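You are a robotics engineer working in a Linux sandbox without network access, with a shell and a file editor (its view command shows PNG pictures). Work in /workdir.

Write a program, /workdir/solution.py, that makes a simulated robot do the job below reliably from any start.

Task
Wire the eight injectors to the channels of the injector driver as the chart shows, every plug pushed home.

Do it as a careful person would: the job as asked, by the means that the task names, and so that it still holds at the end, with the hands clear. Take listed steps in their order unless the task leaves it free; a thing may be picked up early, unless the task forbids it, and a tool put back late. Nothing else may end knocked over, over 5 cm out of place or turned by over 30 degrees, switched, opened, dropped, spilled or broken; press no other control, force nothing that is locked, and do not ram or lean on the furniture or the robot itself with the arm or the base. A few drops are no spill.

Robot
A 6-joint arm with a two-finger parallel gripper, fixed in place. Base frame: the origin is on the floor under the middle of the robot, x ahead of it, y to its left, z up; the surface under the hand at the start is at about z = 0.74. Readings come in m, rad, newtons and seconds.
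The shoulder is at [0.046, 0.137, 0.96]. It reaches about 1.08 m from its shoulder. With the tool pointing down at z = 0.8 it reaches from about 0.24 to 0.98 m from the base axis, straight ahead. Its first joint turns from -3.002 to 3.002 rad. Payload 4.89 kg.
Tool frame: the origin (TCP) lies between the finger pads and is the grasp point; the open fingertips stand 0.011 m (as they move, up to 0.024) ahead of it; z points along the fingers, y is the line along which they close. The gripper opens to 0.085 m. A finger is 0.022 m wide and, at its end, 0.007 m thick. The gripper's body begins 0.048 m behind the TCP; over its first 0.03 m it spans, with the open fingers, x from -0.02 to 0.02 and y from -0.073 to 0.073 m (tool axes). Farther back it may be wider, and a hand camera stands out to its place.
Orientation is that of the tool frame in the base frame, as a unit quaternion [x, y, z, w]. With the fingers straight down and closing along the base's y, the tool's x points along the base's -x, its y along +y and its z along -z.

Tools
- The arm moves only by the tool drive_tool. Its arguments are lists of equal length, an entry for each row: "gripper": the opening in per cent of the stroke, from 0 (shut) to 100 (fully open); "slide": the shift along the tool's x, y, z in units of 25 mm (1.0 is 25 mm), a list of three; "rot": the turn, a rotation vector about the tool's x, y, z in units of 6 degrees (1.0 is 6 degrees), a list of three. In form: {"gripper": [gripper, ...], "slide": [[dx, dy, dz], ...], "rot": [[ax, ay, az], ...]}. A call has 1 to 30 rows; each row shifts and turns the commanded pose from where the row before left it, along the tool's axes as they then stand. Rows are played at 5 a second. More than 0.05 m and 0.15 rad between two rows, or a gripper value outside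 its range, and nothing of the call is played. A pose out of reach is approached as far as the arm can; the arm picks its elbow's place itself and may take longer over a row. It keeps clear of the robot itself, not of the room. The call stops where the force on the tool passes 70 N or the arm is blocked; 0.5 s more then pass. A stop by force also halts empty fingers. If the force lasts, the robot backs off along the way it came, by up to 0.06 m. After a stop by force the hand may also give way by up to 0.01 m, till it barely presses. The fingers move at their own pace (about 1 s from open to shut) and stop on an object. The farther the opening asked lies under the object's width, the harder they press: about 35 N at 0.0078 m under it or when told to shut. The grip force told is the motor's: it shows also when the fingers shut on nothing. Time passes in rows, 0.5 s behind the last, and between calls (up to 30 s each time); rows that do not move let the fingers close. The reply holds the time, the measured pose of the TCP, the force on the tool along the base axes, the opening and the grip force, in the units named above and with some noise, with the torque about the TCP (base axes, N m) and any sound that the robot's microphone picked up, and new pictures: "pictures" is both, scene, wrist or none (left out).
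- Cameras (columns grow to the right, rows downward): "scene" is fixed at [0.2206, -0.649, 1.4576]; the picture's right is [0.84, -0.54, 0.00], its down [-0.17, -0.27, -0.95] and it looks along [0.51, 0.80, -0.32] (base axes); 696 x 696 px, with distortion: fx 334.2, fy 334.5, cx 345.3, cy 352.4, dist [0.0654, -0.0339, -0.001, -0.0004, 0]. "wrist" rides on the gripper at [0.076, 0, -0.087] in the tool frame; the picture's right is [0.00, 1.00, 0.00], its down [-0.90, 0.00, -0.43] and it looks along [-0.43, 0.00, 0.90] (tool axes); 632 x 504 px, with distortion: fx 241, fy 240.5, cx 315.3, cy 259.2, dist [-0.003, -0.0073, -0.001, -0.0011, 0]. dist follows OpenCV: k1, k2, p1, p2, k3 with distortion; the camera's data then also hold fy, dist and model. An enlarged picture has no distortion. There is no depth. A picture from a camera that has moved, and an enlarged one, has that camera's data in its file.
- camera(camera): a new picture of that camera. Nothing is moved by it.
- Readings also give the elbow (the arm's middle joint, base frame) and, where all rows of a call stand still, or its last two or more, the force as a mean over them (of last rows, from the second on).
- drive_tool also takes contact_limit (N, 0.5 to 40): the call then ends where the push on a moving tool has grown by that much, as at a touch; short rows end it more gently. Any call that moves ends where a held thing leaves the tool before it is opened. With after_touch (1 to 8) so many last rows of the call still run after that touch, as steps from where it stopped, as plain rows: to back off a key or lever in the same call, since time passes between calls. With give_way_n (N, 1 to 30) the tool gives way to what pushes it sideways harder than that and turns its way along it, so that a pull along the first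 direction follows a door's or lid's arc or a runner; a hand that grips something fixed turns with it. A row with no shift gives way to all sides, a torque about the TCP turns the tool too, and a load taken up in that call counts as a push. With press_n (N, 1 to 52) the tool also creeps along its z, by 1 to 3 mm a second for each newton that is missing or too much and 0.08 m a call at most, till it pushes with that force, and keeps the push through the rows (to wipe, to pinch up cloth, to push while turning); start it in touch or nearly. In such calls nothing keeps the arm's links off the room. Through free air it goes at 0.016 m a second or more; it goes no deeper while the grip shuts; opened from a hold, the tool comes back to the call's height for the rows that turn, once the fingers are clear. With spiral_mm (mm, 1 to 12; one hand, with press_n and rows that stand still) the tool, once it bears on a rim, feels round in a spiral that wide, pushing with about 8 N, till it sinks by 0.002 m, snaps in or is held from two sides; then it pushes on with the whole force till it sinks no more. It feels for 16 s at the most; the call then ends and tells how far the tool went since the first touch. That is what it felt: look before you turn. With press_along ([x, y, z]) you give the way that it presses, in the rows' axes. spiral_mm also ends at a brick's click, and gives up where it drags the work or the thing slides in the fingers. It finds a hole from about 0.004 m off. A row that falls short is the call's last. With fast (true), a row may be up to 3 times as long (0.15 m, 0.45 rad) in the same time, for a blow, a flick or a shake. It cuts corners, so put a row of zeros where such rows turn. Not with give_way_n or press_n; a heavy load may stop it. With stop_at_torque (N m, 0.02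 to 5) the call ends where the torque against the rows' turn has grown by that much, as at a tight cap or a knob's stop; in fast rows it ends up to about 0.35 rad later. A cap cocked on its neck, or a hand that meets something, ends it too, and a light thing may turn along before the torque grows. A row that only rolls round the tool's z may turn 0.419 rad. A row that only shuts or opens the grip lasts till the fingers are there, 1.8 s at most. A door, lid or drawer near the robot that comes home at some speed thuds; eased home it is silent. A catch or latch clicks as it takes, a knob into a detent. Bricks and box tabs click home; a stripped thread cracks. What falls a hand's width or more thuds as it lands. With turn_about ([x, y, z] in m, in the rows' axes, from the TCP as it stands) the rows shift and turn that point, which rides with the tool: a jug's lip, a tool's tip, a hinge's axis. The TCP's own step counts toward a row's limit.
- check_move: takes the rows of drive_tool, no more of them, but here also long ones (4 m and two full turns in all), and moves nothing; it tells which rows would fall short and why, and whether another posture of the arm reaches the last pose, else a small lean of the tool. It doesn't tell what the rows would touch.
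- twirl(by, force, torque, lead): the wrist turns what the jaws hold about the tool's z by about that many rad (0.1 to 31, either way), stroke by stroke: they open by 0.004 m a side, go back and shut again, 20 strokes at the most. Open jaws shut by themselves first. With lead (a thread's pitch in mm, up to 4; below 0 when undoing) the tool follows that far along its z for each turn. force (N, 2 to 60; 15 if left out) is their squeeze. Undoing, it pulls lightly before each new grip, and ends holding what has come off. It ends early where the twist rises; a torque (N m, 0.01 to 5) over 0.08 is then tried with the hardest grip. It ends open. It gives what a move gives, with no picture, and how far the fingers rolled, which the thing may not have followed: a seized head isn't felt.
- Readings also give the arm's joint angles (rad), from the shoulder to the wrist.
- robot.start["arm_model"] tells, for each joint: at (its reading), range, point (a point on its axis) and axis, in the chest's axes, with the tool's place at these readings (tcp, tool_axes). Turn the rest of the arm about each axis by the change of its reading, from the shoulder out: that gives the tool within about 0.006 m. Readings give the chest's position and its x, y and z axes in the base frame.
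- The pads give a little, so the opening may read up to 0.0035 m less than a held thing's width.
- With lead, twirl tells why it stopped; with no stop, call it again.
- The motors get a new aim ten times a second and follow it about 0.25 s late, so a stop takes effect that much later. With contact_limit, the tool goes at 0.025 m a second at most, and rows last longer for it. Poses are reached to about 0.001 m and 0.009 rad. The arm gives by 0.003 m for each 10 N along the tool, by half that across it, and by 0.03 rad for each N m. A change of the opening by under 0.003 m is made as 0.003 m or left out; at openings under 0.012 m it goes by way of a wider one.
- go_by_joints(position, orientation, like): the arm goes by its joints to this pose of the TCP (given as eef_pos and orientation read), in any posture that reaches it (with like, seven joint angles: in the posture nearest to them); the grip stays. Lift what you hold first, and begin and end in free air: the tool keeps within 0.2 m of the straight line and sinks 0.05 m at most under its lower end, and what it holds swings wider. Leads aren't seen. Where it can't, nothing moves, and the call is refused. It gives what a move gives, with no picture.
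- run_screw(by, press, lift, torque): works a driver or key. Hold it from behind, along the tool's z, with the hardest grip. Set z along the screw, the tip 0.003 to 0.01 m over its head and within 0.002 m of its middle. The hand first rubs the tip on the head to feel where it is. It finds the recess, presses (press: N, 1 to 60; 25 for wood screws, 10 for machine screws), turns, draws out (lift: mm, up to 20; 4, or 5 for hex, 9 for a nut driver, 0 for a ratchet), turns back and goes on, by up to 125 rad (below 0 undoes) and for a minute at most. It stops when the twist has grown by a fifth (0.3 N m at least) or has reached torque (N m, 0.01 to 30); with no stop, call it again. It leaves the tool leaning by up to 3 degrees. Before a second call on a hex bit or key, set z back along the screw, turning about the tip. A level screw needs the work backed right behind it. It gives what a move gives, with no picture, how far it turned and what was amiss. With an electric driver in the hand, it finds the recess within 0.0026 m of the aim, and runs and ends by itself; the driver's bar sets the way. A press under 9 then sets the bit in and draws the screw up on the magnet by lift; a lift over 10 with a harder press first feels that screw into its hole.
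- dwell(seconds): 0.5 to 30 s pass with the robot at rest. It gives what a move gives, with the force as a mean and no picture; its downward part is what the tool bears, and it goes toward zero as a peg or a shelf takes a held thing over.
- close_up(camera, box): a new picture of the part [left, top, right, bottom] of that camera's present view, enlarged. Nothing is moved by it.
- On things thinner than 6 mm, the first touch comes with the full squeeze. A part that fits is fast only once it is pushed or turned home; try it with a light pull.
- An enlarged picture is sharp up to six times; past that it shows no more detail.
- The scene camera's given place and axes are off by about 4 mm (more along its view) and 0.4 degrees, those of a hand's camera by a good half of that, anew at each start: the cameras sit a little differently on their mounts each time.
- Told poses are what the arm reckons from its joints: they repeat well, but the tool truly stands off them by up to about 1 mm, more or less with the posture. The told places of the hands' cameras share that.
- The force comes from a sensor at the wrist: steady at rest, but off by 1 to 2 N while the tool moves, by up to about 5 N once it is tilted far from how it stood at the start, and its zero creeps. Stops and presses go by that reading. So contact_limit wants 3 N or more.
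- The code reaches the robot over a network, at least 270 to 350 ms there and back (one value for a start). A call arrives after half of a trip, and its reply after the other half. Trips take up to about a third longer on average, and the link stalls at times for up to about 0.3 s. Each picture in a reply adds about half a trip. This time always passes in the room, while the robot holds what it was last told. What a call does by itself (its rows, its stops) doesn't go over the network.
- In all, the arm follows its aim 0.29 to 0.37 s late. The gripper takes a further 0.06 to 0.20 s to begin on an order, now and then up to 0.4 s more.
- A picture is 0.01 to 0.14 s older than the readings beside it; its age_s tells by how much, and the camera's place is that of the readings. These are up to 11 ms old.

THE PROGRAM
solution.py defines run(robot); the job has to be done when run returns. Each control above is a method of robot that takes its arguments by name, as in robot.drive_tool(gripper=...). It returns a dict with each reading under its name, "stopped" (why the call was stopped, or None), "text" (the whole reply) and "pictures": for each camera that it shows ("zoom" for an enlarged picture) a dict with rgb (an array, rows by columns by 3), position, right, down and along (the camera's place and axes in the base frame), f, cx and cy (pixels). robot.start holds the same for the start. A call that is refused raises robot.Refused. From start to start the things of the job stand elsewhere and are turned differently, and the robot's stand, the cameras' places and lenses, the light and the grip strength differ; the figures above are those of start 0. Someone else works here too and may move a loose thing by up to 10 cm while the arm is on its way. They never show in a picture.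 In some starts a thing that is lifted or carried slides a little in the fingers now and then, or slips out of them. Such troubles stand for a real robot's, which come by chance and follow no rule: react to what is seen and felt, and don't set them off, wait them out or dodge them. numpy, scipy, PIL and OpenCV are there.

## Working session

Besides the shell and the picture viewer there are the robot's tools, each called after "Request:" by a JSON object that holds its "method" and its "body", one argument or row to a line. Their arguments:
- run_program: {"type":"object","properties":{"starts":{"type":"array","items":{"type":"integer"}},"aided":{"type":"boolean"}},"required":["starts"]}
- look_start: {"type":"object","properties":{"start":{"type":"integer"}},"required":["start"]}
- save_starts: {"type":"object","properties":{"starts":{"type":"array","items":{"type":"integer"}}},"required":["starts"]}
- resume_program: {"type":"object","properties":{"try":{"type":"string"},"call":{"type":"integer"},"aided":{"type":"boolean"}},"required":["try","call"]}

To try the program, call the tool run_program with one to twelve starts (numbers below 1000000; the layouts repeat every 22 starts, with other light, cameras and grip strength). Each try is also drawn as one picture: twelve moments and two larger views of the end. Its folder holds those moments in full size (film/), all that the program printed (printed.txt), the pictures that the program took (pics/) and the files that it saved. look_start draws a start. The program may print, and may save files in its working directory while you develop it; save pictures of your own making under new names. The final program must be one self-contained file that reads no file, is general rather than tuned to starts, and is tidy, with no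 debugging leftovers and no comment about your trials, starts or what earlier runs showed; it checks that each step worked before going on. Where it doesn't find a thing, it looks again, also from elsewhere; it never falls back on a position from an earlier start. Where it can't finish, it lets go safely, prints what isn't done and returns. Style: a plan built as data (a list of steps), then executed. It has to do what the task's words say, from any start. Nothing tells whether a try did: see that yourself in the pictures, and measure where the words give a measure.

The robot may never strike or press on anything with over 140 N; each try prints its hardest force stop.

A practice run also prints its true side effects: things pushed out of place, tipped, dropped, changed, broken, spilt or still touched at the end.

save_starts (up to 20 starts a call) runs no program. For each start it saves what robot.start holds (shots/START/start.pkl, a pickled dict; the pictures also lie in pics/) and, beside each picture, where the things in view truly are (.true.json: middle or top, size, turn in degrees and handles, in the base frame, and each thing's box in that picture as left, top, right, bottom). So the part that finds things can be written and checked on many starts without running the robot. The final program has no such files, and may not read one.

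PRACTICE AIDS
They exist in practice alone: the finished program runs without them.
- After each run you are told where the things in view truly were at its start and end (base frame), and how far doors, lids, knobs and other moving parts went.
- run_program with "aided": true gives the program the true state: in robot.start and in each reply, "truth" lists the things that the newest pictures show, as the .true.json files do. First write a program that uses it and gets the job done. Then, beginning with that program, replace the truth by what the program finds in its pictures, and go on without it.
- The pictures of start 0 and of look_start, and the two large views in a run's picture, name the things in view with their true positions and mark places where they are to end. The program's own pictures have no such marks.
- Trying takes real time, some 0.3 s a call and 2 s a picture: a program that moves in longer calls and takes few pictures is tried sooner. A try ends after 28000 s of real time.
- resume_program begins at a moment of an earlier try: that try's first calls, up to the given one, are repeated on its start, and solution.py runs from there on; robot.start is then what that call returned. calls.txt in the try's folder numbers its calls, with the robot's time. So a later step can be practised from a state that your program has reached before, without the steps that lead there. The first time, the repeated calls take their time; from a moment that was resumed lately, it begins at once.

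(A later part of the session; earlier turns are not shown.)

```bash
cd /workdir && ls src dev runs && wc -l src/*
```

```text
dev:
base0.py
build.sh
exp_common.py
explore1.py
explore2.py
explore3.py
explore4.py
explore5.py
full1.py
hooks.py
mont.py
sol.py
survey1.py
survey2.py
survey3.py
t10.py
t9.py
t_chart.py
t_det.py
t_fing.py
t_held.py
t_pal.py
t_rig.py
util.py

runs:
003_start0
004_start0
005_start0
006_start0
007_start0
008_start10
008_start13
008_start15
008_start8
009_start10
009_start13
009_start3
009_start4
009_start7
009_start9
010_start9
011_start9
012_start10
012_start9
013_start0
014_start0
014_start10
014_start4

src:
00_head.py
10_geometry.py
20_arm.py
30_rig.py
40_plugs.py
50_bench.py
60_skills.py
   11 src/00_head.py
  187 src/10_geometry.py
  182 src/20_arm.py
  142 src/30_rig.py
  178 src/40_plugs.py
  122 src/50_bench.py
  137 src/60_skills.py
  959 total
```

```bash
cd /workdir && cat src/00_head.py src/10_geometry.py src/20_arm.py
```

```text
"""Wires eight injectors to the channels of their driver as the chart shows."""

from dataclasses import dataclass, field, replace
from functools import cached_property

import cv2
import numpy as np
from scipy import ndimage, optimize
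from scipy.spatial.transform import Rotation


# --------------------------------------------------------------------------- geometry

UP = np.array([0.0, 0.0, 1.0])
MM = 0.001


def unit(vector):
    return vector / np.linalg.norm(vector, axis=-1, keepdims=True)


def wrap(angle):
    return (angle + np.pi) % (2 * np.pi) - np.pi


def level(heading):
    """The level unit vector with this heading."""
    return np.array([np.cos(heading), np.sin(heading), 0.0])


def attitude(heading, pitch=0.0, roll=0.0):
    """Axes (columns: ahead, left, up) of a thing whose nose is raised by pitch; takes arrays too."""
    angles = np.stack(np.broadcast_arrays(heading, -np.asarray(pitch), roll), -1)
    return Rotation.from_euler("ZYX", angles).as_matrix()


def grid(*axes):
    """All combinations of the values, one a row."""
    return np.stack(np.meshgrid(*axes, indexing="ij"), -1).reshape(-1, len(axes))


def span(half, step):
    count = int(round(half / step))
    return np.arange(-count, count + 1) * step


def along_line(corners, step):
    """Points along a polyline and the line's direction at each."""
    corners = np.asarray(corners, float)
    points, directions = [], []
    for a, b in zip(corners, corners[1:]):
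        count = max(1, int(round(np.linalg.norm(b - a) / step)))
        points.append(a + (np.arange(count)[:, None] + 0.5) / count * (b - a))
        directions.append(np.tile(unit(b - a), (count, 1)))
    return np.vstack(points), np.vstack(directions)


def arc(centre, first, second, angles):
    """Points of the circle with these two radius vectors, and its direction at each."""
    cos, sin = np.cos(angles)[:, None], np.sin(angles)[:, None]
    return centre + cos * first + sin * second, unit(cos * second - sin * first)


def stacked(parts):
    """Joins a list of (points, directions, ...) tuples, column by column."""
    return tuple(np.vstack(column) for column in zip(*parts))


class Frame:
    """An origin and axes (columns) in the base frame."""

    def __init__(self, origin, axes):
        self.origin, self.axes = np.asarray(origin, float), np.asarray(axes, float)

    def to_base(self, points):
        return self.origin + np.asarray(points, float) @ self.axes.T

    def from_base(self, points):
        return (np.asarray(points, float) - self.origin) @ self.axes

    @property
    def ahead(self):
        return self.axes[:, 0]

    @property
    def heading(self):
        return float(np.arctan2(self.axes[1, 0], self.axes[0, 0]))

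    @property
    def pitch(self):
        return float(np.arcsin(self.axes[2, 0]))


# --------------------------------------------------------------------------- pictures

class View:
    """A picture with its camera, corrected by offset: a shift and a turn in the camera's axes."""

    def __init__(self, picture, offset=np.zeros(6)):
        self.rgb = picture.get("rgb")
        told = np.array([picture["right"], picture["down"], picture["along"]], float).T
        self.eye = np.asarray(picture["position"], float) + told @ offset[:3]
        self.axes = told @ Rotation.from_rotvec(offset[3:]).as_matrix()
        self.focal = np.array([picture["f"], picture.get("fy", picture["f"])], float)
        self.centre = np.array([picture["cx"], picture["cy"]], float)
        self.dist = picture.get("dist")

    def project(self, points):
        local = (np.asarray(points) - self.eye) @ self.axes
        xy = local[..., :2] / np.maximum(local[..., 2:], 1e-3)
        if self.dist is not None:
            k1, k2, p1, p2, k3 = self.dist
            x, y = xy[..., 0], xy[..., 1]
            r2 = np.minimum(x * x + y * y, 3.5)
            gain = 1 + r2 * (k1 + r2 * (k2 + r2 * k3))
            xy = np.stack([x * gain + 2 * p1 * x * y + p2 * (r2 + 2 * x * x),
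                           y * gain + p1 * (r2 + 2 * y * y) + 2 * p2 * x * y], -1)
        return xy * self.focal + self.centre

    def inside(self, pixels, margin=1):
        size = np.array(self.rgb.shape[1::-1])
        return np.all((pixels >= margin) & (pixels <= size - 1 - margin), -1)

    def scale(self, point):
        """Pixels to the metre at that point."""
        return self.focal[0] / ((point - self.eye) @ self.axes[:, 2])

    def normals(self, points, directions):
        """Pixels of the points of an edge, and the edge's normals in the picture."""
        pixels = self.project(points)
        tangent = unit(self.project(points + 1e-4 * directions) - pixels + 1e-12)
        return pixels, np.stack([-tangent[..., 1], tangent[..., 0]], -1)

    @cached_property
    def smooth(self):
        return cv2.GaussianBlur(self.rgb.astype(np.float32), (0, 0), 0.8) + 12.0

    @cached_property
    def tone(self):
        """Logarithmic colours, in which light and colour cast are mere offsets."""
        return np.log(self.smooth)

    def flat(self, frame, rows, columns, image=None):
        """The picture as it lies in the frame's xy plane, and where that plane is in view."""
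        pixels = self.project(frame.to_base(grid(rows, columns, [0.0])))
        pixels = pixels.reshape(len(rows), len(columns), 2)
        return sample(self.tone if image is None else image, pixels), self.inside(pixels)


def sample(image, pixels):
    """The image's values at an array of (column, row) places."""
    places = np.clip(pixels, -1e4, 1e4).astype(np.float32).reshape(-1, 2)
    width = 1024
    padded = np.resize(places, (len(places) // width + 1, width, 2))
    values = cv2.remap(image, padded, None, cv2.INTER_LINEAR, borderMode=cv2.BORDER_REPLICATE)
    return values.reshape(-1, *image.shape[2:])[:len(places)].reshape(pixels.shape[:-1] + image.shape[2:])


def fit_edges(view, model, start, sigma, reaches, floor=0.02):
    """Moves a model onto the picture's edges.

    model(values) gives points on its edges, their directions and, for each, the way the tone
    changes across it (zeros for any way). sigma tells how far each value may stray from start, and
    reaches how many pixels each round searches. Returns the values and the share of edges found.
    """
    start, sigma = np.asarray(start, float), np.asarray(sigma, float)
    values, found = start.copy(), 0.0
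    for reach in reaches:
        points, directions, change = model(values)
        pixels, normals = view.normals(points, directions)
        steps = span(reach + 1, 0.5)
        profile = sample(view.smooth, pixels[:, None] + steps[:, None] * normals[:, None])
        slope = (profile[:, 2:] - profile[:, :-2]) / profile.mean(1, keepdims=True)
        strength = np.where(change.any(1)[:, None], np.einsum("nsc,nc->ns", slope, change),
                            np.linalg.norm(slope, axis=2))
        steps = steps[1:-1]
        peak = (strength[:, 1:-1] >= strength[:, :-2]) & (strength[:, 1:-1] > strength[:, 2:])
        merit = peak * np.sqrt(np.maximum(strength[:, 1:-1], 0)) * np.exp(-(steps[1:-1] / reach) ** 2)
        best = 1 + merit.argmax(1)
        before, top, after = (strength[np.arange(len(best)), best + k] for k in (-1, 0, 1))
        offset = steps[best] + 0.25 * (before - after) / np.minimum(before - 2 * top + after, -1e-9)
        valid = (merit.max(1) > 0) & (top > floor) & view.inside(pixels, 2)
        offset = np.where(valid, offset, 0.0)
        trust = valid * np.minimum(top / (4 * floor), 1.0)
        jacobian = np.stack([
            np.sum((view.project(model(values + 1e-3 * sigma * axis)[0]) - pixels) * normals, 1) * 1e3
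            for axis in np.eye(len(values))], 1)
        step = np.zeros(len(values))
        for tolerance in (1.0, 0.5, 0.3, 0.3):
            miss = (offset - jacobian @ step) / max(tolerance * reach, 0.7)
            weight = trust / (1 + miss ** 2) ** 2 * 2 / reach ** 2
            step = np.linalg.solve(jacobian.T @ (jacobian * weight[:, None]) + np.eye(len(values)),
                                   jacobian.T @ (weight * offset) - (values - start) / sigma)
        values = values + step * sigma
        found = float(np.mean(valid & (np.abs(offset - jacobian @ step) < 1.5)))
    return values, found


# --------------------------------------------------------------------------- the arm
# A pose of the hand is a Frame at the TCP: ahead is the way the camera faces, up is up the fingers.

TOOL_AXES = np.diag([-1.0, 1.0, -1.0])
STROKE = 0.0853
ROW_SHIFT, ROW_TURN = 0.048, 0.14
UPPER_ARM, FOREARM, WRIST_SIDE, WRIST_AHEAD, HAND_LENGTH = 0.425, 0.392, 0.134, 0.100, 0.242


class Setback(Exception):
    """A step did not work as planned."""


def hand_pose(place, heading, pitch=0.0, roll=0.0):
    """Fingers down, rolled about the heading, then leaning forward by pitch."""
    return Frame(place, Rotation.from_euler("ZXY", [heading, roll, -pitch]).as_matrix())


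def shifted(pose, shift):
    return Frame(pose.origin + shift, pose.axes)


class Arm:
    """Drives the hand to poses in the base frame and takes pictures with its camera."""

    def __init__(self, robot):
        self.robot = robot
        self.reading = robot.start
        model = robot.start["arm_model"]
        self.shoulder = np.array(model["point"][0]) + robot.start["chest position"]
        self.wrist_range = model["range"][-1][1]
        self.aim = self.pose
        self.opening = STROKE
        self.sounds = []
        self.lens = {k: v for k, v in robot.start["pictures"]["wrist"].items() if k != "rgb"}
        self.picture_size = np.array(robot.start["pictures"]["wrist"]["rgb"].shape[1::-1])
        start = Frame(self.pose.origin, np.array(model["tool_axes"]).T @ TOOL_AXES)
        camera = View(self.lens)
        self.mount = Frame(start.from_base(camera.eye), start.axes.T @ camera.axes)
        self.camera_offset = np.zeros(6)

    @property
    def pose(self):
        axes = Rotation.from_quat(self.reading["orientation"]).as_matrix()
        return Frame(self.reading["eef_pos"], axes @ TOOL_AXES)

    @property
    def force(self):
        return np.array(self.reading.get("mean force", self.reading["force"]))

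    @property
    def width(self):
        return self.reading["width"]

    def posture(self, pose):
        """For this pose: the first and the last joint's angle, and where the forearm ends."""
        wrist = pose.to_base([0, 0, HAND_LENGTH]) - self.shoulder
        base = np.arctan2(wrist[1], wrist[0]) - np.arcsin(min(1.0, WRIST_SIDE / np.hypot(*wrist[:2])))
        side = level(base + np.pi / 2)
        ahead = unit(np.cross(side, pose.axes[:, 2]))
        twist = np.arctan2(ahead @ pose.axes[:, 1], ahead @ pose.axes[:, 0])
        return base, twist, wrist - WRIST_AHEAD * ahead - WRIST_SIDE * side

    def reaches(self, pose, spare=0.008):
        """Whether the arm gets there with reach to spare and its elbow clear of the robot's body."""
        base, twist, forearm_end = self.posture(pose)
        reach = np.linalg.norm(forearm_end)
        if not 0.17 < reach < UPPER_ARM + FOREARM - spare or abs(twist) > self.wrist_range - 0.05:
            return False
        bend = np.arccos((UPPER_ARM ** 2 + reach ** 2 - FOREARM ** 2) / (2 * UPPER_ARM * reach))
        lean_back = bend - np.arctan2(forearm_end @ level(base), forearm_end[2])
        return lean_back < 0.55 and UPPER_ARM * np.sin(lean_back) * abs(np.sin(base)) < 0.08

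    def nearest_reached(self, pose):
        """The pose, drawn towards the middle of the arm's range as far as need be."""
        middle = self.shoulder + 0.55 * unit((pose.origin - self.shoulder) * [1, 1, 0]) + 0.05 * UP
        poses = (shifted(pose, part * (middle - pose.origin)) for part in np.linspace(0, 1, 41))
        return next((near for near in poses if self.reaches(near, 0.015)), pose)

    def path(self, start, end, pace):
        """Poses from start to end, a row apart, turning the way round that the wrist allows."""
        first, last = (Rotation.from_matrix(pose.axes).as_euler("ZXY") for pose in (start, end))
        (base0, twist0, _), (base1, twist1, _) = self.posture(start), self.posture(end)
        expected = (base1 - base0) - (twist1 - twist0)
        turn = last - first
        turn[0] = expected + wrap(turn[0] - expected)
        shift = end.origin - start.origin
        turned = np.hypot(abs(turn[0]) + abs(turn[1] * np.sin(first[2])), np.linalg.norm(turn[1:]))
        count = max(1, int(np.ceil(max(np.linalg.norm(shift) / pace, turned / ROW_TURN))))
        return [Frame(start.origin + part * shift, Rotation.from_euler("ZXY", first + part * turn).as_matrix())
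                for part in np.arange(1, count + 1) / count]

    def move(self, *poses, opening=None, pace=ROW_SHIFT, rest=0, **options):
        """Goes through the poses in straight lines, then rests some rows. False if it was stopped."""
        if opening is not None:
            self.opening = opening
        steps = [self.aim]
        for pose in poses:
            steps += self.path(steps[-1], pose, pace)
        steps += [steps[-1]] * rest
        for first in range(0, len(steps) - 1, 30):
            pairs = list(zip(steps[first:first + 30], steps[first + 1:first + 31]))
            self.note(self.robot.drive_tool(
                gripper=[min(100.0, 100 * self.opening / STROKE)] * len(pairs),
                slide=[(TOOL_AXES @ a.from_base(b.origin) / 0.025).tolist() for a, b in pairs],
                rot=[(TOOL_AXES @ Rotation.from_matrix(a.axes.T @ b.axes).as_rotvec(degrees=True) / 6).tolist()
                     for a, b in pairs], **options))
            self.aim = pairs[-1][1]
            if self.reading["stopped"]:
                self.aim = self.pose
                return False
        self.correct_aim()
        return True

    def correct_aim(self):
        """Keeps the reckoned aim from drifting off the arm's own, which shows where nothing pushes."""
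        if np.linalg.norm(self.force) < 2.0:
            turn = Rotation.from_matrix(self.pose.axes @ self.aim.axes.T).as_rotvec()
            self.aim = Frame(self.aim.origin + 0.3 * (self.pose.origin - self.aim.origin),
                             Rotation.from_rotvec(0.3 * turn).as_matrix() @ self.aim.axes)

    def go(self, *poses, **options):
        """A move through free air, which has to arrive."""
        if not self.move(*poses, **options):
            raise Setback(f"the arm stopped: {self.reading['stopped']}")
        if np.linalg.norm(self.pose.origin - poses[-1].origin) > 0.005:
            self.aim = self.pose
            raise Setback("the arm fell short")

    def note(self, reading):
        self.reading = reading
        self.sounds += [line for line in reading["text"].splitlines() if line.startswith("heard")]

    def camera_at(self, pose):
        """The hand camera, without a picture, as it stands in this pose."""
        right, down, along = (pose.axes @ self.mount.axes).T
        place = pose.to_base(self.mount.origin)
        return View({**self.lens, "position": place, "right": right, "down": down, "along": along},
                    self.camera_offset)

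    def look(self, points=None, margin=0.0):
        """A picture, enlarged so that it holds the points with a margin (in metres) round them."""
        if points is None:
            return View(self.robot.camera(camera="wrist")["pictures"]["wrist"], self.camera_offset)
        camera = self.camera_at(self.pose)
        points = np.atleast_2d(points)
        pixels = camera.project(points)
        low, high = pixels.min(0), pixels.max(0)
        size = high - low + 2 * margin * abs(camera.scale(points.mean(0)))
        size = self.picture_size * np.clip(np.max(size / self.picture_size), 1 / 6, 1)
        corner = np.clip((low + high - size) / 2, 0, self.picture_size - size)
        reply = self.robot.close_up(camera="wrist", box=[int(v) for v in (*corner, *(corner + size))])
        return View(reply["pictures"]["zoom"], self.camera_offset)


def finger_outline(width):
    """The edges of the two open fingertips that the hand camera sees, in the hand's frame."""
    half, tip, thick, corner = 0.0109, -0.011, 0.0066, 0.005
    parts = []
    for side in (1, -1):
        inner, outer = side * width / 2, side * (width / 2 + thick)
        brow = corner * np.array([0.17, 0, 0.44]) + [-half, 0, tip]
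        parts += [along_line([[half, inner, 0.015], [half, inner, tip + corner]], MM),
                  arc([half - corner, inner, tip + corner], [corner, 0, 0], [0, 0, -corner], np.arange(0.1, 1.5, 0.17)),
                  along_line([[half - corner, inner, tip], [corner - half, inner, tip]], MM),
                  along_line([brow + [0, inner + side * MM, 0], brow + [0, outer - side * MM, 0]], 0.5 * MM),
                  along_line([[-half, outer, tip + corner], [-half, outer, 0.015]], MM)]
    return stacked(parts)


def camera_offset(view, hand, width):
    """How the camera truly sits on its mount, from the open fingertips, and the share of them found."""
    points, directions = finger_outline(width)
    points, directions = hand.to_base(points) - view.eye, directions @ hand.axes.T

    def model(offset):
        turn = view.axes @ Rotation.from_rotvec(offset[3:]).as_matrix() @ view.axes.T
        return view.eye + (points - view.axes @ offset[:3]) @ turn, directions @ turn, np.zeros_like(points)

    return fit_edges(view, model, np.zeros(6), [0.003] * 3 + [0.004] * 3, (30, 20, 15, 8, 4, 2, 1.5))
```

```bash
cd /workdir && cat src/30_rig.py src/40_plugs.py
```

```text
# --------------------------------------------------------------------------- the rig
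# Its frame stands on the table under the middle of the driver's front: x into the sockets, y to
# the left (channel A, injector 1), z up.

TABLE_Z = 0.74
CHANNELS = "ABCDEFGH"
SOCKET_Y = (3.5 - np.arange(8)) * 0.046
SOCKET_XZ = {"pin": (0.0, 0.030), "flat": (0.090, 0.146)}
DRIVER_TOP = 0.064
RIG_BOXES = (((0.0, -0.188, 0.0), (0.06, 0.188, DRIVER_TOP)), ((0.004, -0.211, 0.0), (0.15, 0.211, 0.009)),
             ((0.09, -0.195, 0.0), (0.155, 0.195, 0.10)), ((0.09, -0.178, 0.10), (0.16, 0.178, 0.175)))
GREY = np.ones(3) / np.sqrt(3)
REDDER = np.array([0.0, -1.0, -1.0]) / np.sqrt(2)


def socket_place(kind, index):
    x, z = SOCKET_XZ[kind]
    return np.array([x, SOCKET_Y[index], z])


def spot_driver(view):
    """A rough frame of the rig from the driver's pale top and blue label, and how well they match."""
    step = 0.004
    axis = span(0.9, step)
    plane = Frame([*view.eye[:2], TABLE_Z + DRIVER_TOP], np.eye(3))
    tone, seen = view.flat(plane, axis, axis)
    cues = np.dstack([tone.mean(2), tone[..., 2] - tone[..., 0], seen]).astype(np.float32)
    zones = {"top": grid([0.006, 0.03], np.linspace(-0.18, 0.18, 12)),
             "ends": grid([0.045], [-0.175, -0.15, -0.125, 0.125, 0.15, 0.175]),
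             "label": grid([0.045], np.linspace(-0.1, 0.1, 10)),
             "rail": grid([0.11, 0.13], np.linspace(-0.18, 0.18, 8)),
             "table": np.vstack([grid([-0.05], np.linspace(-0.12, 0.12, 6)), grid([0.01, 0.03], [-0.22, 0.22])])}

    def match(poses):
        cos, sin = np.cos(poses[:, 2:]), np.sin(poses[:, 2:])
        light, blue, share = {}, {}, 1.0
        for name, (x, y) in ((name, zone.T) for name, zone in zones.items()):
            places = np.stack([poses[:, 1:2] + sin * x + cos * y, poses[:, :1] + cos * x - sin * y], -1)
            light[name], blue[name], inside = sample(cues, (places - axis[0]) / step).T
            share = share * inside.mean(0)
        pale, tint = light["top"].mean(0), blue["top"].mean(0)
        tests = [1 - np.abs(light["top"] - pale) / 0.5, 1 - np.abs(blue["top"] - tint) / 0.3,
                 1 - np.abs(light["ends"] - pale) / 0.5, (blue["label"] - tint) / 0.4,
                 (pale - light["rail"]) / 0.8, (blue["rail"] - tint + 0.2) / 0.6, (tint - blue["table"]) / 0.3]
        return share * np.prod([np.clip(test, 0, 1).mean(0) for test in tests], 0) ** 0.5

    bluer = np.where(seen, cues[..., 1] - cv2.blur(cues[..., 1], (15, 15)), 0)[::2, ::2]
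    labels = axis[2 * np.column_stack(np.unravel_index(np.argsort(-bluer, None)[:700], bluer.shape))]
    headings = np.radians(np.arange(0, 360, 5))
    poses = np.column_stack([np.repeat(labels, len(headings), 0), np.tile(headings, len(labels))])
    poses[:, :2] -= 0.045 * np.column_stack([np.cos(poses[:, 2]), np.sin(poses[:, 2])])
    nearby = grid(span(0.012, 0.003), span(0.012, 0.003), np.radians(span(4, 1)))
    poses = (poses[np.argsort(-match(poses))[:12], None] + nearby).reshape(-1, 3)
    scores = match(poses)
    x, y, heading = poses[scores.argmax()]
    return Frame(plane.to_base([x, y, -DRIVER_TOP]), attitude(heading)), float(scores.max())


def socket_outline(kind):
    """The edges of a socket's mark about its middle, and how the colour changes across them, inwards."""
    if kind == "pin":
        edges = [(arc(np.zeros(3), [0, r, 0], [0, 0, r], np.radians(np.arange(0, 360, 10))), change)
                 for r, change in ((0.0087, REDDER), (0.0055, -REDDER))]
    else:
        edges = [(along_line([[0, w, -h], [0, w, h], [0, -w, h], [0, -w, -h], [0, w, -h]], MM), change)
                 for w, h, change in ((0.0071, 0.00465, GREY), (0.0058, 0.00315, -GREY))]
    return stacked([(points, directions, np.tile(change, (len(points), 1))) for (points, directions), change in edges])


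def fit_rig(view, rough):
    """The rig's frame from the eight red rings, and the share of their edges found."""
    points, directions, change = socket_outline("pin")
    points, directions, change = stacked([(points + socket_place("pin", k), directions, change) for k in range(8)])

    def frame(values):
        return Frame(rough.to_base(values[:3]), attitude(rough.heading + values[3]))

    def model(values):
        rig = frame(values)
        return rig.to_base(points), directions @ rig.axes.T, change

    values, found = fit_edges(view, model, np.zeros(4), [0.01, 0.01, 0.002, 0.06], (25, 20, 15, 10, 6, 4, 2, 1.5))
    return frame(values * [1, 1, 0, 1]), found


def fit_socket(view, socket, kind, hand, gap):
    """A socket's frame as it shows between the fingers, and the share of its edges found."""
    points, directions, change = socket_outline(kind)
    points, directions = socket.to_base(points), directions @ socket.axes.T
    shown = np.abs(hand.from_base(points)[:, 1]) < gap / 2
    shift, found = fit_edges(view, lambda shift: (points[shown] + shift, directions[shown], change[shown]),
                             np.zeros(3), [0.0015] * 3, (20, 12, 6, 3, 2), floor=0.012)
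    return shifted(socket, shift), found


# --------------------------------------------------------------------------- the chart
# Its frame lies in the middle of its lower edge: x up its face, y to the left, z out of its face.

CHART_SIZE, CHART_LEAN = (0.302, 0.424), np.radians(60)
CHART_Y = 0.1145 - 0.0426 * np.arange(8)
LETTER_ROW, NUMBER_ROW, STUB = 0.1355, 0.228, 0.0235


def find_chart(view, rig):
    """The chart's frame from its rows of red squares and black discs, and how well they match."""
    zones = {"red": grid(LETTER_ROW + np.array([-0.013, 0.013]), np.r_[CHART_Y - 0.014, CHART_Y + 0.014], [0]),
             "black": grid([NUMBER_ROW], np.r_[CHART_Y - 0.0135, CHART_Y + 0.0135], [0]),
             "pale": np.vstack([grid([0.06, LETTER_ROW + 0.023], CHART_Y, [0]),
                                grid([LETTER_ROW, NUMBER_ROW], np.r_[CHART_Y + 0.0213, CHART_Y[-1] - 0.023], [0])])}
    poses = grid(np.arange(0.16, 0.42, 0.008), span(0.22, 0.006), np.radians(span(30, 5)))
    for keep, step in ((20, 0.003), (3, 0.001), (1, 0.0005), (1, 0)):
        origins, axes = rig.to_base(poses * [1, 1, 0]), attitude(rig.heading + poses[:, 2], CHART_LEAN)
        red, black, pale = (sample(view.tone, view.project(origins[:, None] + zone @ axes.transpose(0, 2, 1)))
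                            for zone in zones.values())
        paper = pale.mean(1, keepdims=True)
        red, black, pale = red - paper, black - paper, pale - paper
        tests = [(red[..., 0] - red[..., 1]) / 0.8, -black[..., 0] / 0.9, 1 + pale[..., 1] / 0.7]
        scores = np.prod([np.clip(test, 0, 1).mean(1) for test in tests], 0)
        best = np.argsort(-scores)[:keep]
        poses = (poses[best, None] + step * grid(span(2, 1), span(2, 1), span(12, 6))).reshape(-1, 3)
    return Frame(origins[best[0]], axes[best[0]]), float(scores[best[0]])


def read_chart(view, chart):
    """The injector that each channel's line leads to, or None if the lines are not clear."""
    step = MM / 2
    rows, columns = np.arange(LETTER_ROW + 0.015, NUMBER_ROW - 0.015, step), span(0.2, step)
    green = view.flat(chart, rows, columns)[0][..., 1]
    ink = ndimage.maximum_filter(ndimage.grey_closing(green, 15) - green, 3) > 0.25
    parts = np.linspace(0.05, 0.95, 60)
    x = LETTER_ROW + STUB + parts * (NUMBER_ROW - LETTER_ROW - 2 * STUB)
    y = CHART_Y[:, None, None] * (1 - parts) + CHART_Y[None, :, None] * parts
    readings = []
    for up, left in grid(span(0.003, step), span(0.003, step)):
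        drawn = ink[np.rint((x + up - rows[0]) / step).astype(int),
                    np.rint((y + left - columns[0]) / step).astype(int)].mean(2)
        channels, injectors = optimize.linear_sum_assignment(-drawn)
        readings.append((drawn[channels, injectors].min(), injectors.tolist()))
    clearness, injectors = max(readings)
    return injectors if clearness > 0.85 else None


# --------------------------------------------------------------------------- plugs
# A plug's frame lies in the middle of its shoulder, with x along the contact.

LEADS = {"red": (0.85, 0.13, 0.11), "blue": (0.13, 0.32, 0.78), "yellow": (0.97, 0.80, 0.10),
         "green": (0.13, 0.62, 0.22), "white": (0.92, 0.92, 0.90), "orange": (0.92, 0.42, 0.08),
         "purple": (0.52, 0.22, 0.70), "black": (0.13, 0.13, 0.14)}
MATERIALS = {"wood": (0.62, 0.50, 0.37), "brass": (0.85, 0.68, 0.28), "steel": (0.66, 0.66, 0.68), **LEADS}
BODY_LENGTH, BOOT_LENGTH, CORD_LENGTH = 0.030, 0.010, 0.34


@dataclass(frozen=True)
class Shape:
    kind: str
    width: float
    height: float
    contact: tuple
    metal: str


PIN = Shape("pin", 0.013, 0.013, (0.016, 0.004, 0.004), "brass")
FLAT = Shape("flat", 0.017, 0.013, (0.010, 0.011, 0.006), "steel")
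FLAT_ON_EDGE = Shape("flat", 0.013, 0.017, (0.010, 0.006, 0.011), "steel")
SHAPES = {"pin": PIN, "flat": FLAT}


@dataclass
class Plug:
    colour: str
    shape: Shape
    frame: Frame
    score: float

    @property
    def middle(self):
        return self.frame.to_base([-BODY_LENGTH / 2, 0, 0])


class Palette:
    """Tells how much a pixel is like each material, given the tone of the bare table."""

    LOW, STEP, COUNT = np.log(12.0), 0.05, 64

    def __init__(self, wood_tone):
        light = (np.exp(wood_tone) - 12) / MATERIALS["wood"]
        levels = self.LOW + self.STEP * (np.arange(self.COUNT, dtype=np.float32) + 0.5)
        metric = (np.eye(3) - np.outer(GREY, GREY)) / 0.09 + np.outer(GREY, GREY) / 0.25
        cells = (grid(levels, levels, levels) @ metric).astype(np.float32)
        likeness = {}
        for name, albedo in MATERIALS.items():
            darkest = {"wood": 0.5, "white": 0.6, "steel": 0.45}.get(name, 0.4)
            shine = {"wood": 0.012, "brass": 0.012, "black": 0.05}.get(name, 0.14)
            shade, gloss = grid(np.geomspace(darkest, 1.35, 7), shine * np.linspace(0, 1, 5) ** 2).T[..., None]
            gloss = gloss * np.minimum(shade, 1) ** 3
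            colours = np.minimum(light * shade * (np.power(albedo, 2.2) + gloss) ** (1 / 2.2), 255)
            looks = (np.log(colours + 12) @ metric).astype(np.float32)
            cost = (np.sum(looks ** 2, 1) - 2 * cells @ looks.T).min(1) + np.sum(cells ** 2, 1)
            likeness[name] = np.exp(-cost / 2)
        self.tables = {name: value / (value + 0.02 + (name != "wood") * likeness["wood"])
                       for name, value in likeness.items()}

    def paint(self, view):
        """A map of the view for each material."""
        r, g, b = np.moveaxis(np.clip((view.tone - self.LOW) / self.STEP, 0, self.COUNT - 1).astype(int), -1, 0)
        cells = (r * self.COUNT + g) * self.COUNT + b
        return {name: table[cells] for name, table in self.tables.items()}


def plug_zones(shape):
    """Where a picture of the plug should show what, in its frame."""
    side, top, (length, wide, thick) = shape.width / 2, shape.height / 2, shape.contact
    rim = np.vstack([grid(np.linspace(-0.027, -0.003, 5), [-side - 0.002, side + 0.002]),
                     grid([-0.033], [-side + MM, side - MM]), grid([0.003], [-side + MM, side - MM])])
    return {"body": grid(np.linspace(-0.028, -0.002, 6), [-side + 0.0018, 0, side - 0.0018], [top]),
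            "rim above": np.column_stack([rim, np.full(len(rim), top - MM)]),
            "rim below": np.column_stack([rim, np.full(len(rim), -top + MM)]),
            "contact": grid(length - np.array([0.001, 0.003, 0.005]), [-wide / 3, wide / 3], [thick / 2]),
            "beside": grid([length * 0.7], [-wide / 2 - 0.0025, wide / 2 + 0.0025], [0.002]),
            "beyond": grid([length + 0.003, length + 0.007], [0], [0]),
            "boot": grid([-0.039, -0.037, -0.035], [0], [0.002]),
            "cord": grid([-0.049, -0.046, -0.043], [0], [0]),
            "around": grid([-0.04, -0.015, 0.01], [-0.02, 0.02], [-top])}


def likeness(view, maps, colour, shape, origins, axes):
    """For each of these frames, how well the picture shows such a plug there (0 to 1)."""
    zones = plug_zones(shape)

    def seen(zone, material):
        return sample(maps[material], view.project(origins[:, None] + zones[zone] @ axes.transpose(0, 2, 1)))

    rim = 1 - np.minimum(seen("rim above", colour), seen("rim below", colour)).mean(1)
    trim = (0.3 * seen("contact", shape.metal).mean(1) + 0.1 * (1 - seen("beside", "steel").mean(1))
            + 0.15 * (1 - seen("beyond", colour).mean(1)) + 0.2 * seen("boot", "black").mean(1)
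            + 0.25 * seen("cord", colour).mean(1))
    table = np.minimum(2.5 * seen("around", "wood").mean(1), 1)
    return seen("body", colour).mean(1) ** 2 * rim ** 2 * (0.1 + 0.9 * trim) * (0.4 + 0.6 * table)


def blobs(view, paint, centre, radius):
    """Places on the table near centre where the paint lies as thick as a plug's body, the thickest first."""
    step = 0.0015
    axis = span(radius, step)
    plane = Frame([*centre[:2], TABLE_Z + 0.011], np.eye(3))
    paint, seen = view.flat(plane, axis, axis, paint)
    mass = cv2.GaussianBlur(paint * seen, (0, 0), 0.005 / step) - cv2.GaussianBlur(paint, (0, 0), 0.016 / step)
    rows, columns = np.nonzero((mass > 0.2) & (mass == ndimage.maximum_filter(mass, 11)))
    order = np.argsort(-mass[rows, columns])
    return plane.to_base(np.column_stack([axis[rows], axis[columns], 0 * rows]))[order]


def fit_lying_plug(view, maps, colour, place):
    """The plug lying on the table near that place which best explains the picture."""
    fits = []
    for shape in (PIN, FLAT, FLAT_ON_EDGE):
        poses = np.array([[*place[:2], 0.0]])
        for reach, sway, turn, keep in ((span(0.009, 0.003), span(0.002, 0.002), span(180, 10), 6),
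                                        (span(0.002, 0.001), span(0.002, 0.001), span(6, 3), 1),
                                        (span(0.001, 0.0005), span(0.001, 0.0005), span(3, 1), 1)):
            moves = grid(reach, sway, np.radians(turn))
            headings = (poses[:, 2:] + moves[:, 2]).ravel()
            axes = attitude(headings)
            shifts = np.einsum("nij,nj->ni", axes[:, :, :2], np.tile(moves[:, :2], (len(poses), 1)))
            middles = np.repeat(poses * [1, 1, 0], len(moves), 0) + shifts + (TABLE_Z + shape.height / 2) * UP
            origins = middles + BODY_LENGTH / 2 * axes[:, :, 0]
            scores = likeness(view, maps, colour, shape, origins, axes)
            best = np.argsort(-scores)[:keep]
            poses = np.column_stack([middles[best, :2], headings[best]])
        fits.append(Plug(colour, shape, Frame(origins[best[0]], axes[best[0]]), float(scores[best[0]])))
    return max(fits, key=lambda plug: plug.score * (0.85 if plug.shape is FLAT_ON_EDGE else 1))


def plug_outline(shape):
    """The edges of a plug that show from behind and above, a (points, directions) pair for each."""
    side, top, (length, wide, thick) = shape.width / 2, shape.height / 2, shape.contact
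    rear, end, across = -BODY_LENGTH, -BODY_LENGTH - BOOT_LENGTH, side - 0.002
    lines = [[[-0.0005, -across, top - 0.0005], [-0.0005, across, top - 0.0005]],
             [[rear, -across, top], [rear, across, top]],
             [[length, -wide / 4, thick / 2 - 0.0005], [length, wide / 4, thick / 2 - 0.0005]]]
    for s in (1, -1):
        lines += [[[rear + 0.0005, s * 0.0042, 0.0005 - top], [rear + 0.0005, s * (side - MM), 0.0005 - top]],
                  [[length - 0.005, s * wide / 2, thick / 2], [length - 0.002, s * wide / 2, thick / 2]],
                  [[rear - 0.002, s * 0.0037, 0], [end + MM, s * 0.0028, 0]],
                  [[-0.007, s * side, top - MM], [-0.002, s * side, top - MM]],
                  [[rear + MM, s * side, 0.002 - top], [rear + MM, s * side, 0]]]
    return [along_line(line, 0.4 * MM) for line in lines] + [
        arc([end, 0, 0], [0, 0.002, 0], [0, 0, 0.002], np.linspace(0.5, 2.64, 10))]


def fit_held_plug(view, hand, held, shape):
    """The plug's frame in the hand as the picture shows it, and the share of its edges found."""
    edges = plug_outline(shape)
    points, directions = stacked(edges)
    weights = np.concatenate([np.full(len(edge), len(edge) ** -0.5) for edge, _ in edges])
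    plug = Frame(hand.to_base(held.origin), hand.axes @ held.axes)
    pivot = np.array([-BODY_LENGTH / 2, 0, 0])
    sight = unit((pivot - plug.from_base(view.eye)) * [1, 0, 1])
    _, normals = view.normals(plug.to_base(points), directions @ plug.axes.T)
    slopes = [cv2.GaussianBlur(np.gradient(view.tone, axis=axis), (0, 0), 1.5) for axis in (1, 0)]

    across, deep, pitch = grid(span(0.008, 0.0003), span(0.006, 0.002), np.radians(span(18, 1.5))).T
    shifts = np.outer(across, np.cross(sight, [0, 1, 0])) + np.outer(deep, sight)
    pixels = view.project(plug.to_base((points - pivot) @ attitude(0, pitch).transpose(0, 2, 1) + (pivot + shifts)[:, None]))
    strength = np.linalg.norm(sum(sample(slope, pixels) * normals[:, k, None] for k, slope in enumerate(slopes)), axis=-1)
    scores = strength / (strength + 0.04) @ weights / weights.sum()
    best = np.argmax(scores - 0.01 * np.hypot(np.linalg.norm(shifts, axis=1) / 0.002, pitch / 0.07))

    def frame(values):
        axes = attitude(*values[3:])
        return Frame(plug.to_base(pivot + values[:3] - axes @ pivot), plug.axes @ axes)

    def model(values):
        return frame(values).to_base(points), directions @ frame(values).axes.T, np.zeros_like(points)

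    values, found = fit_edges(view, model, [*shifts[best], 0, pitch[best], 0],
                              [0.0015, 0.0004, 0.0015, 0.02, 0.04, 0.04], (5, 3, 2, 1.5, 1.5), floor=0.012)
    return Frame(hand.from_base(frame(values).origin), hand.axes.T @ frame(values).axes), found
```

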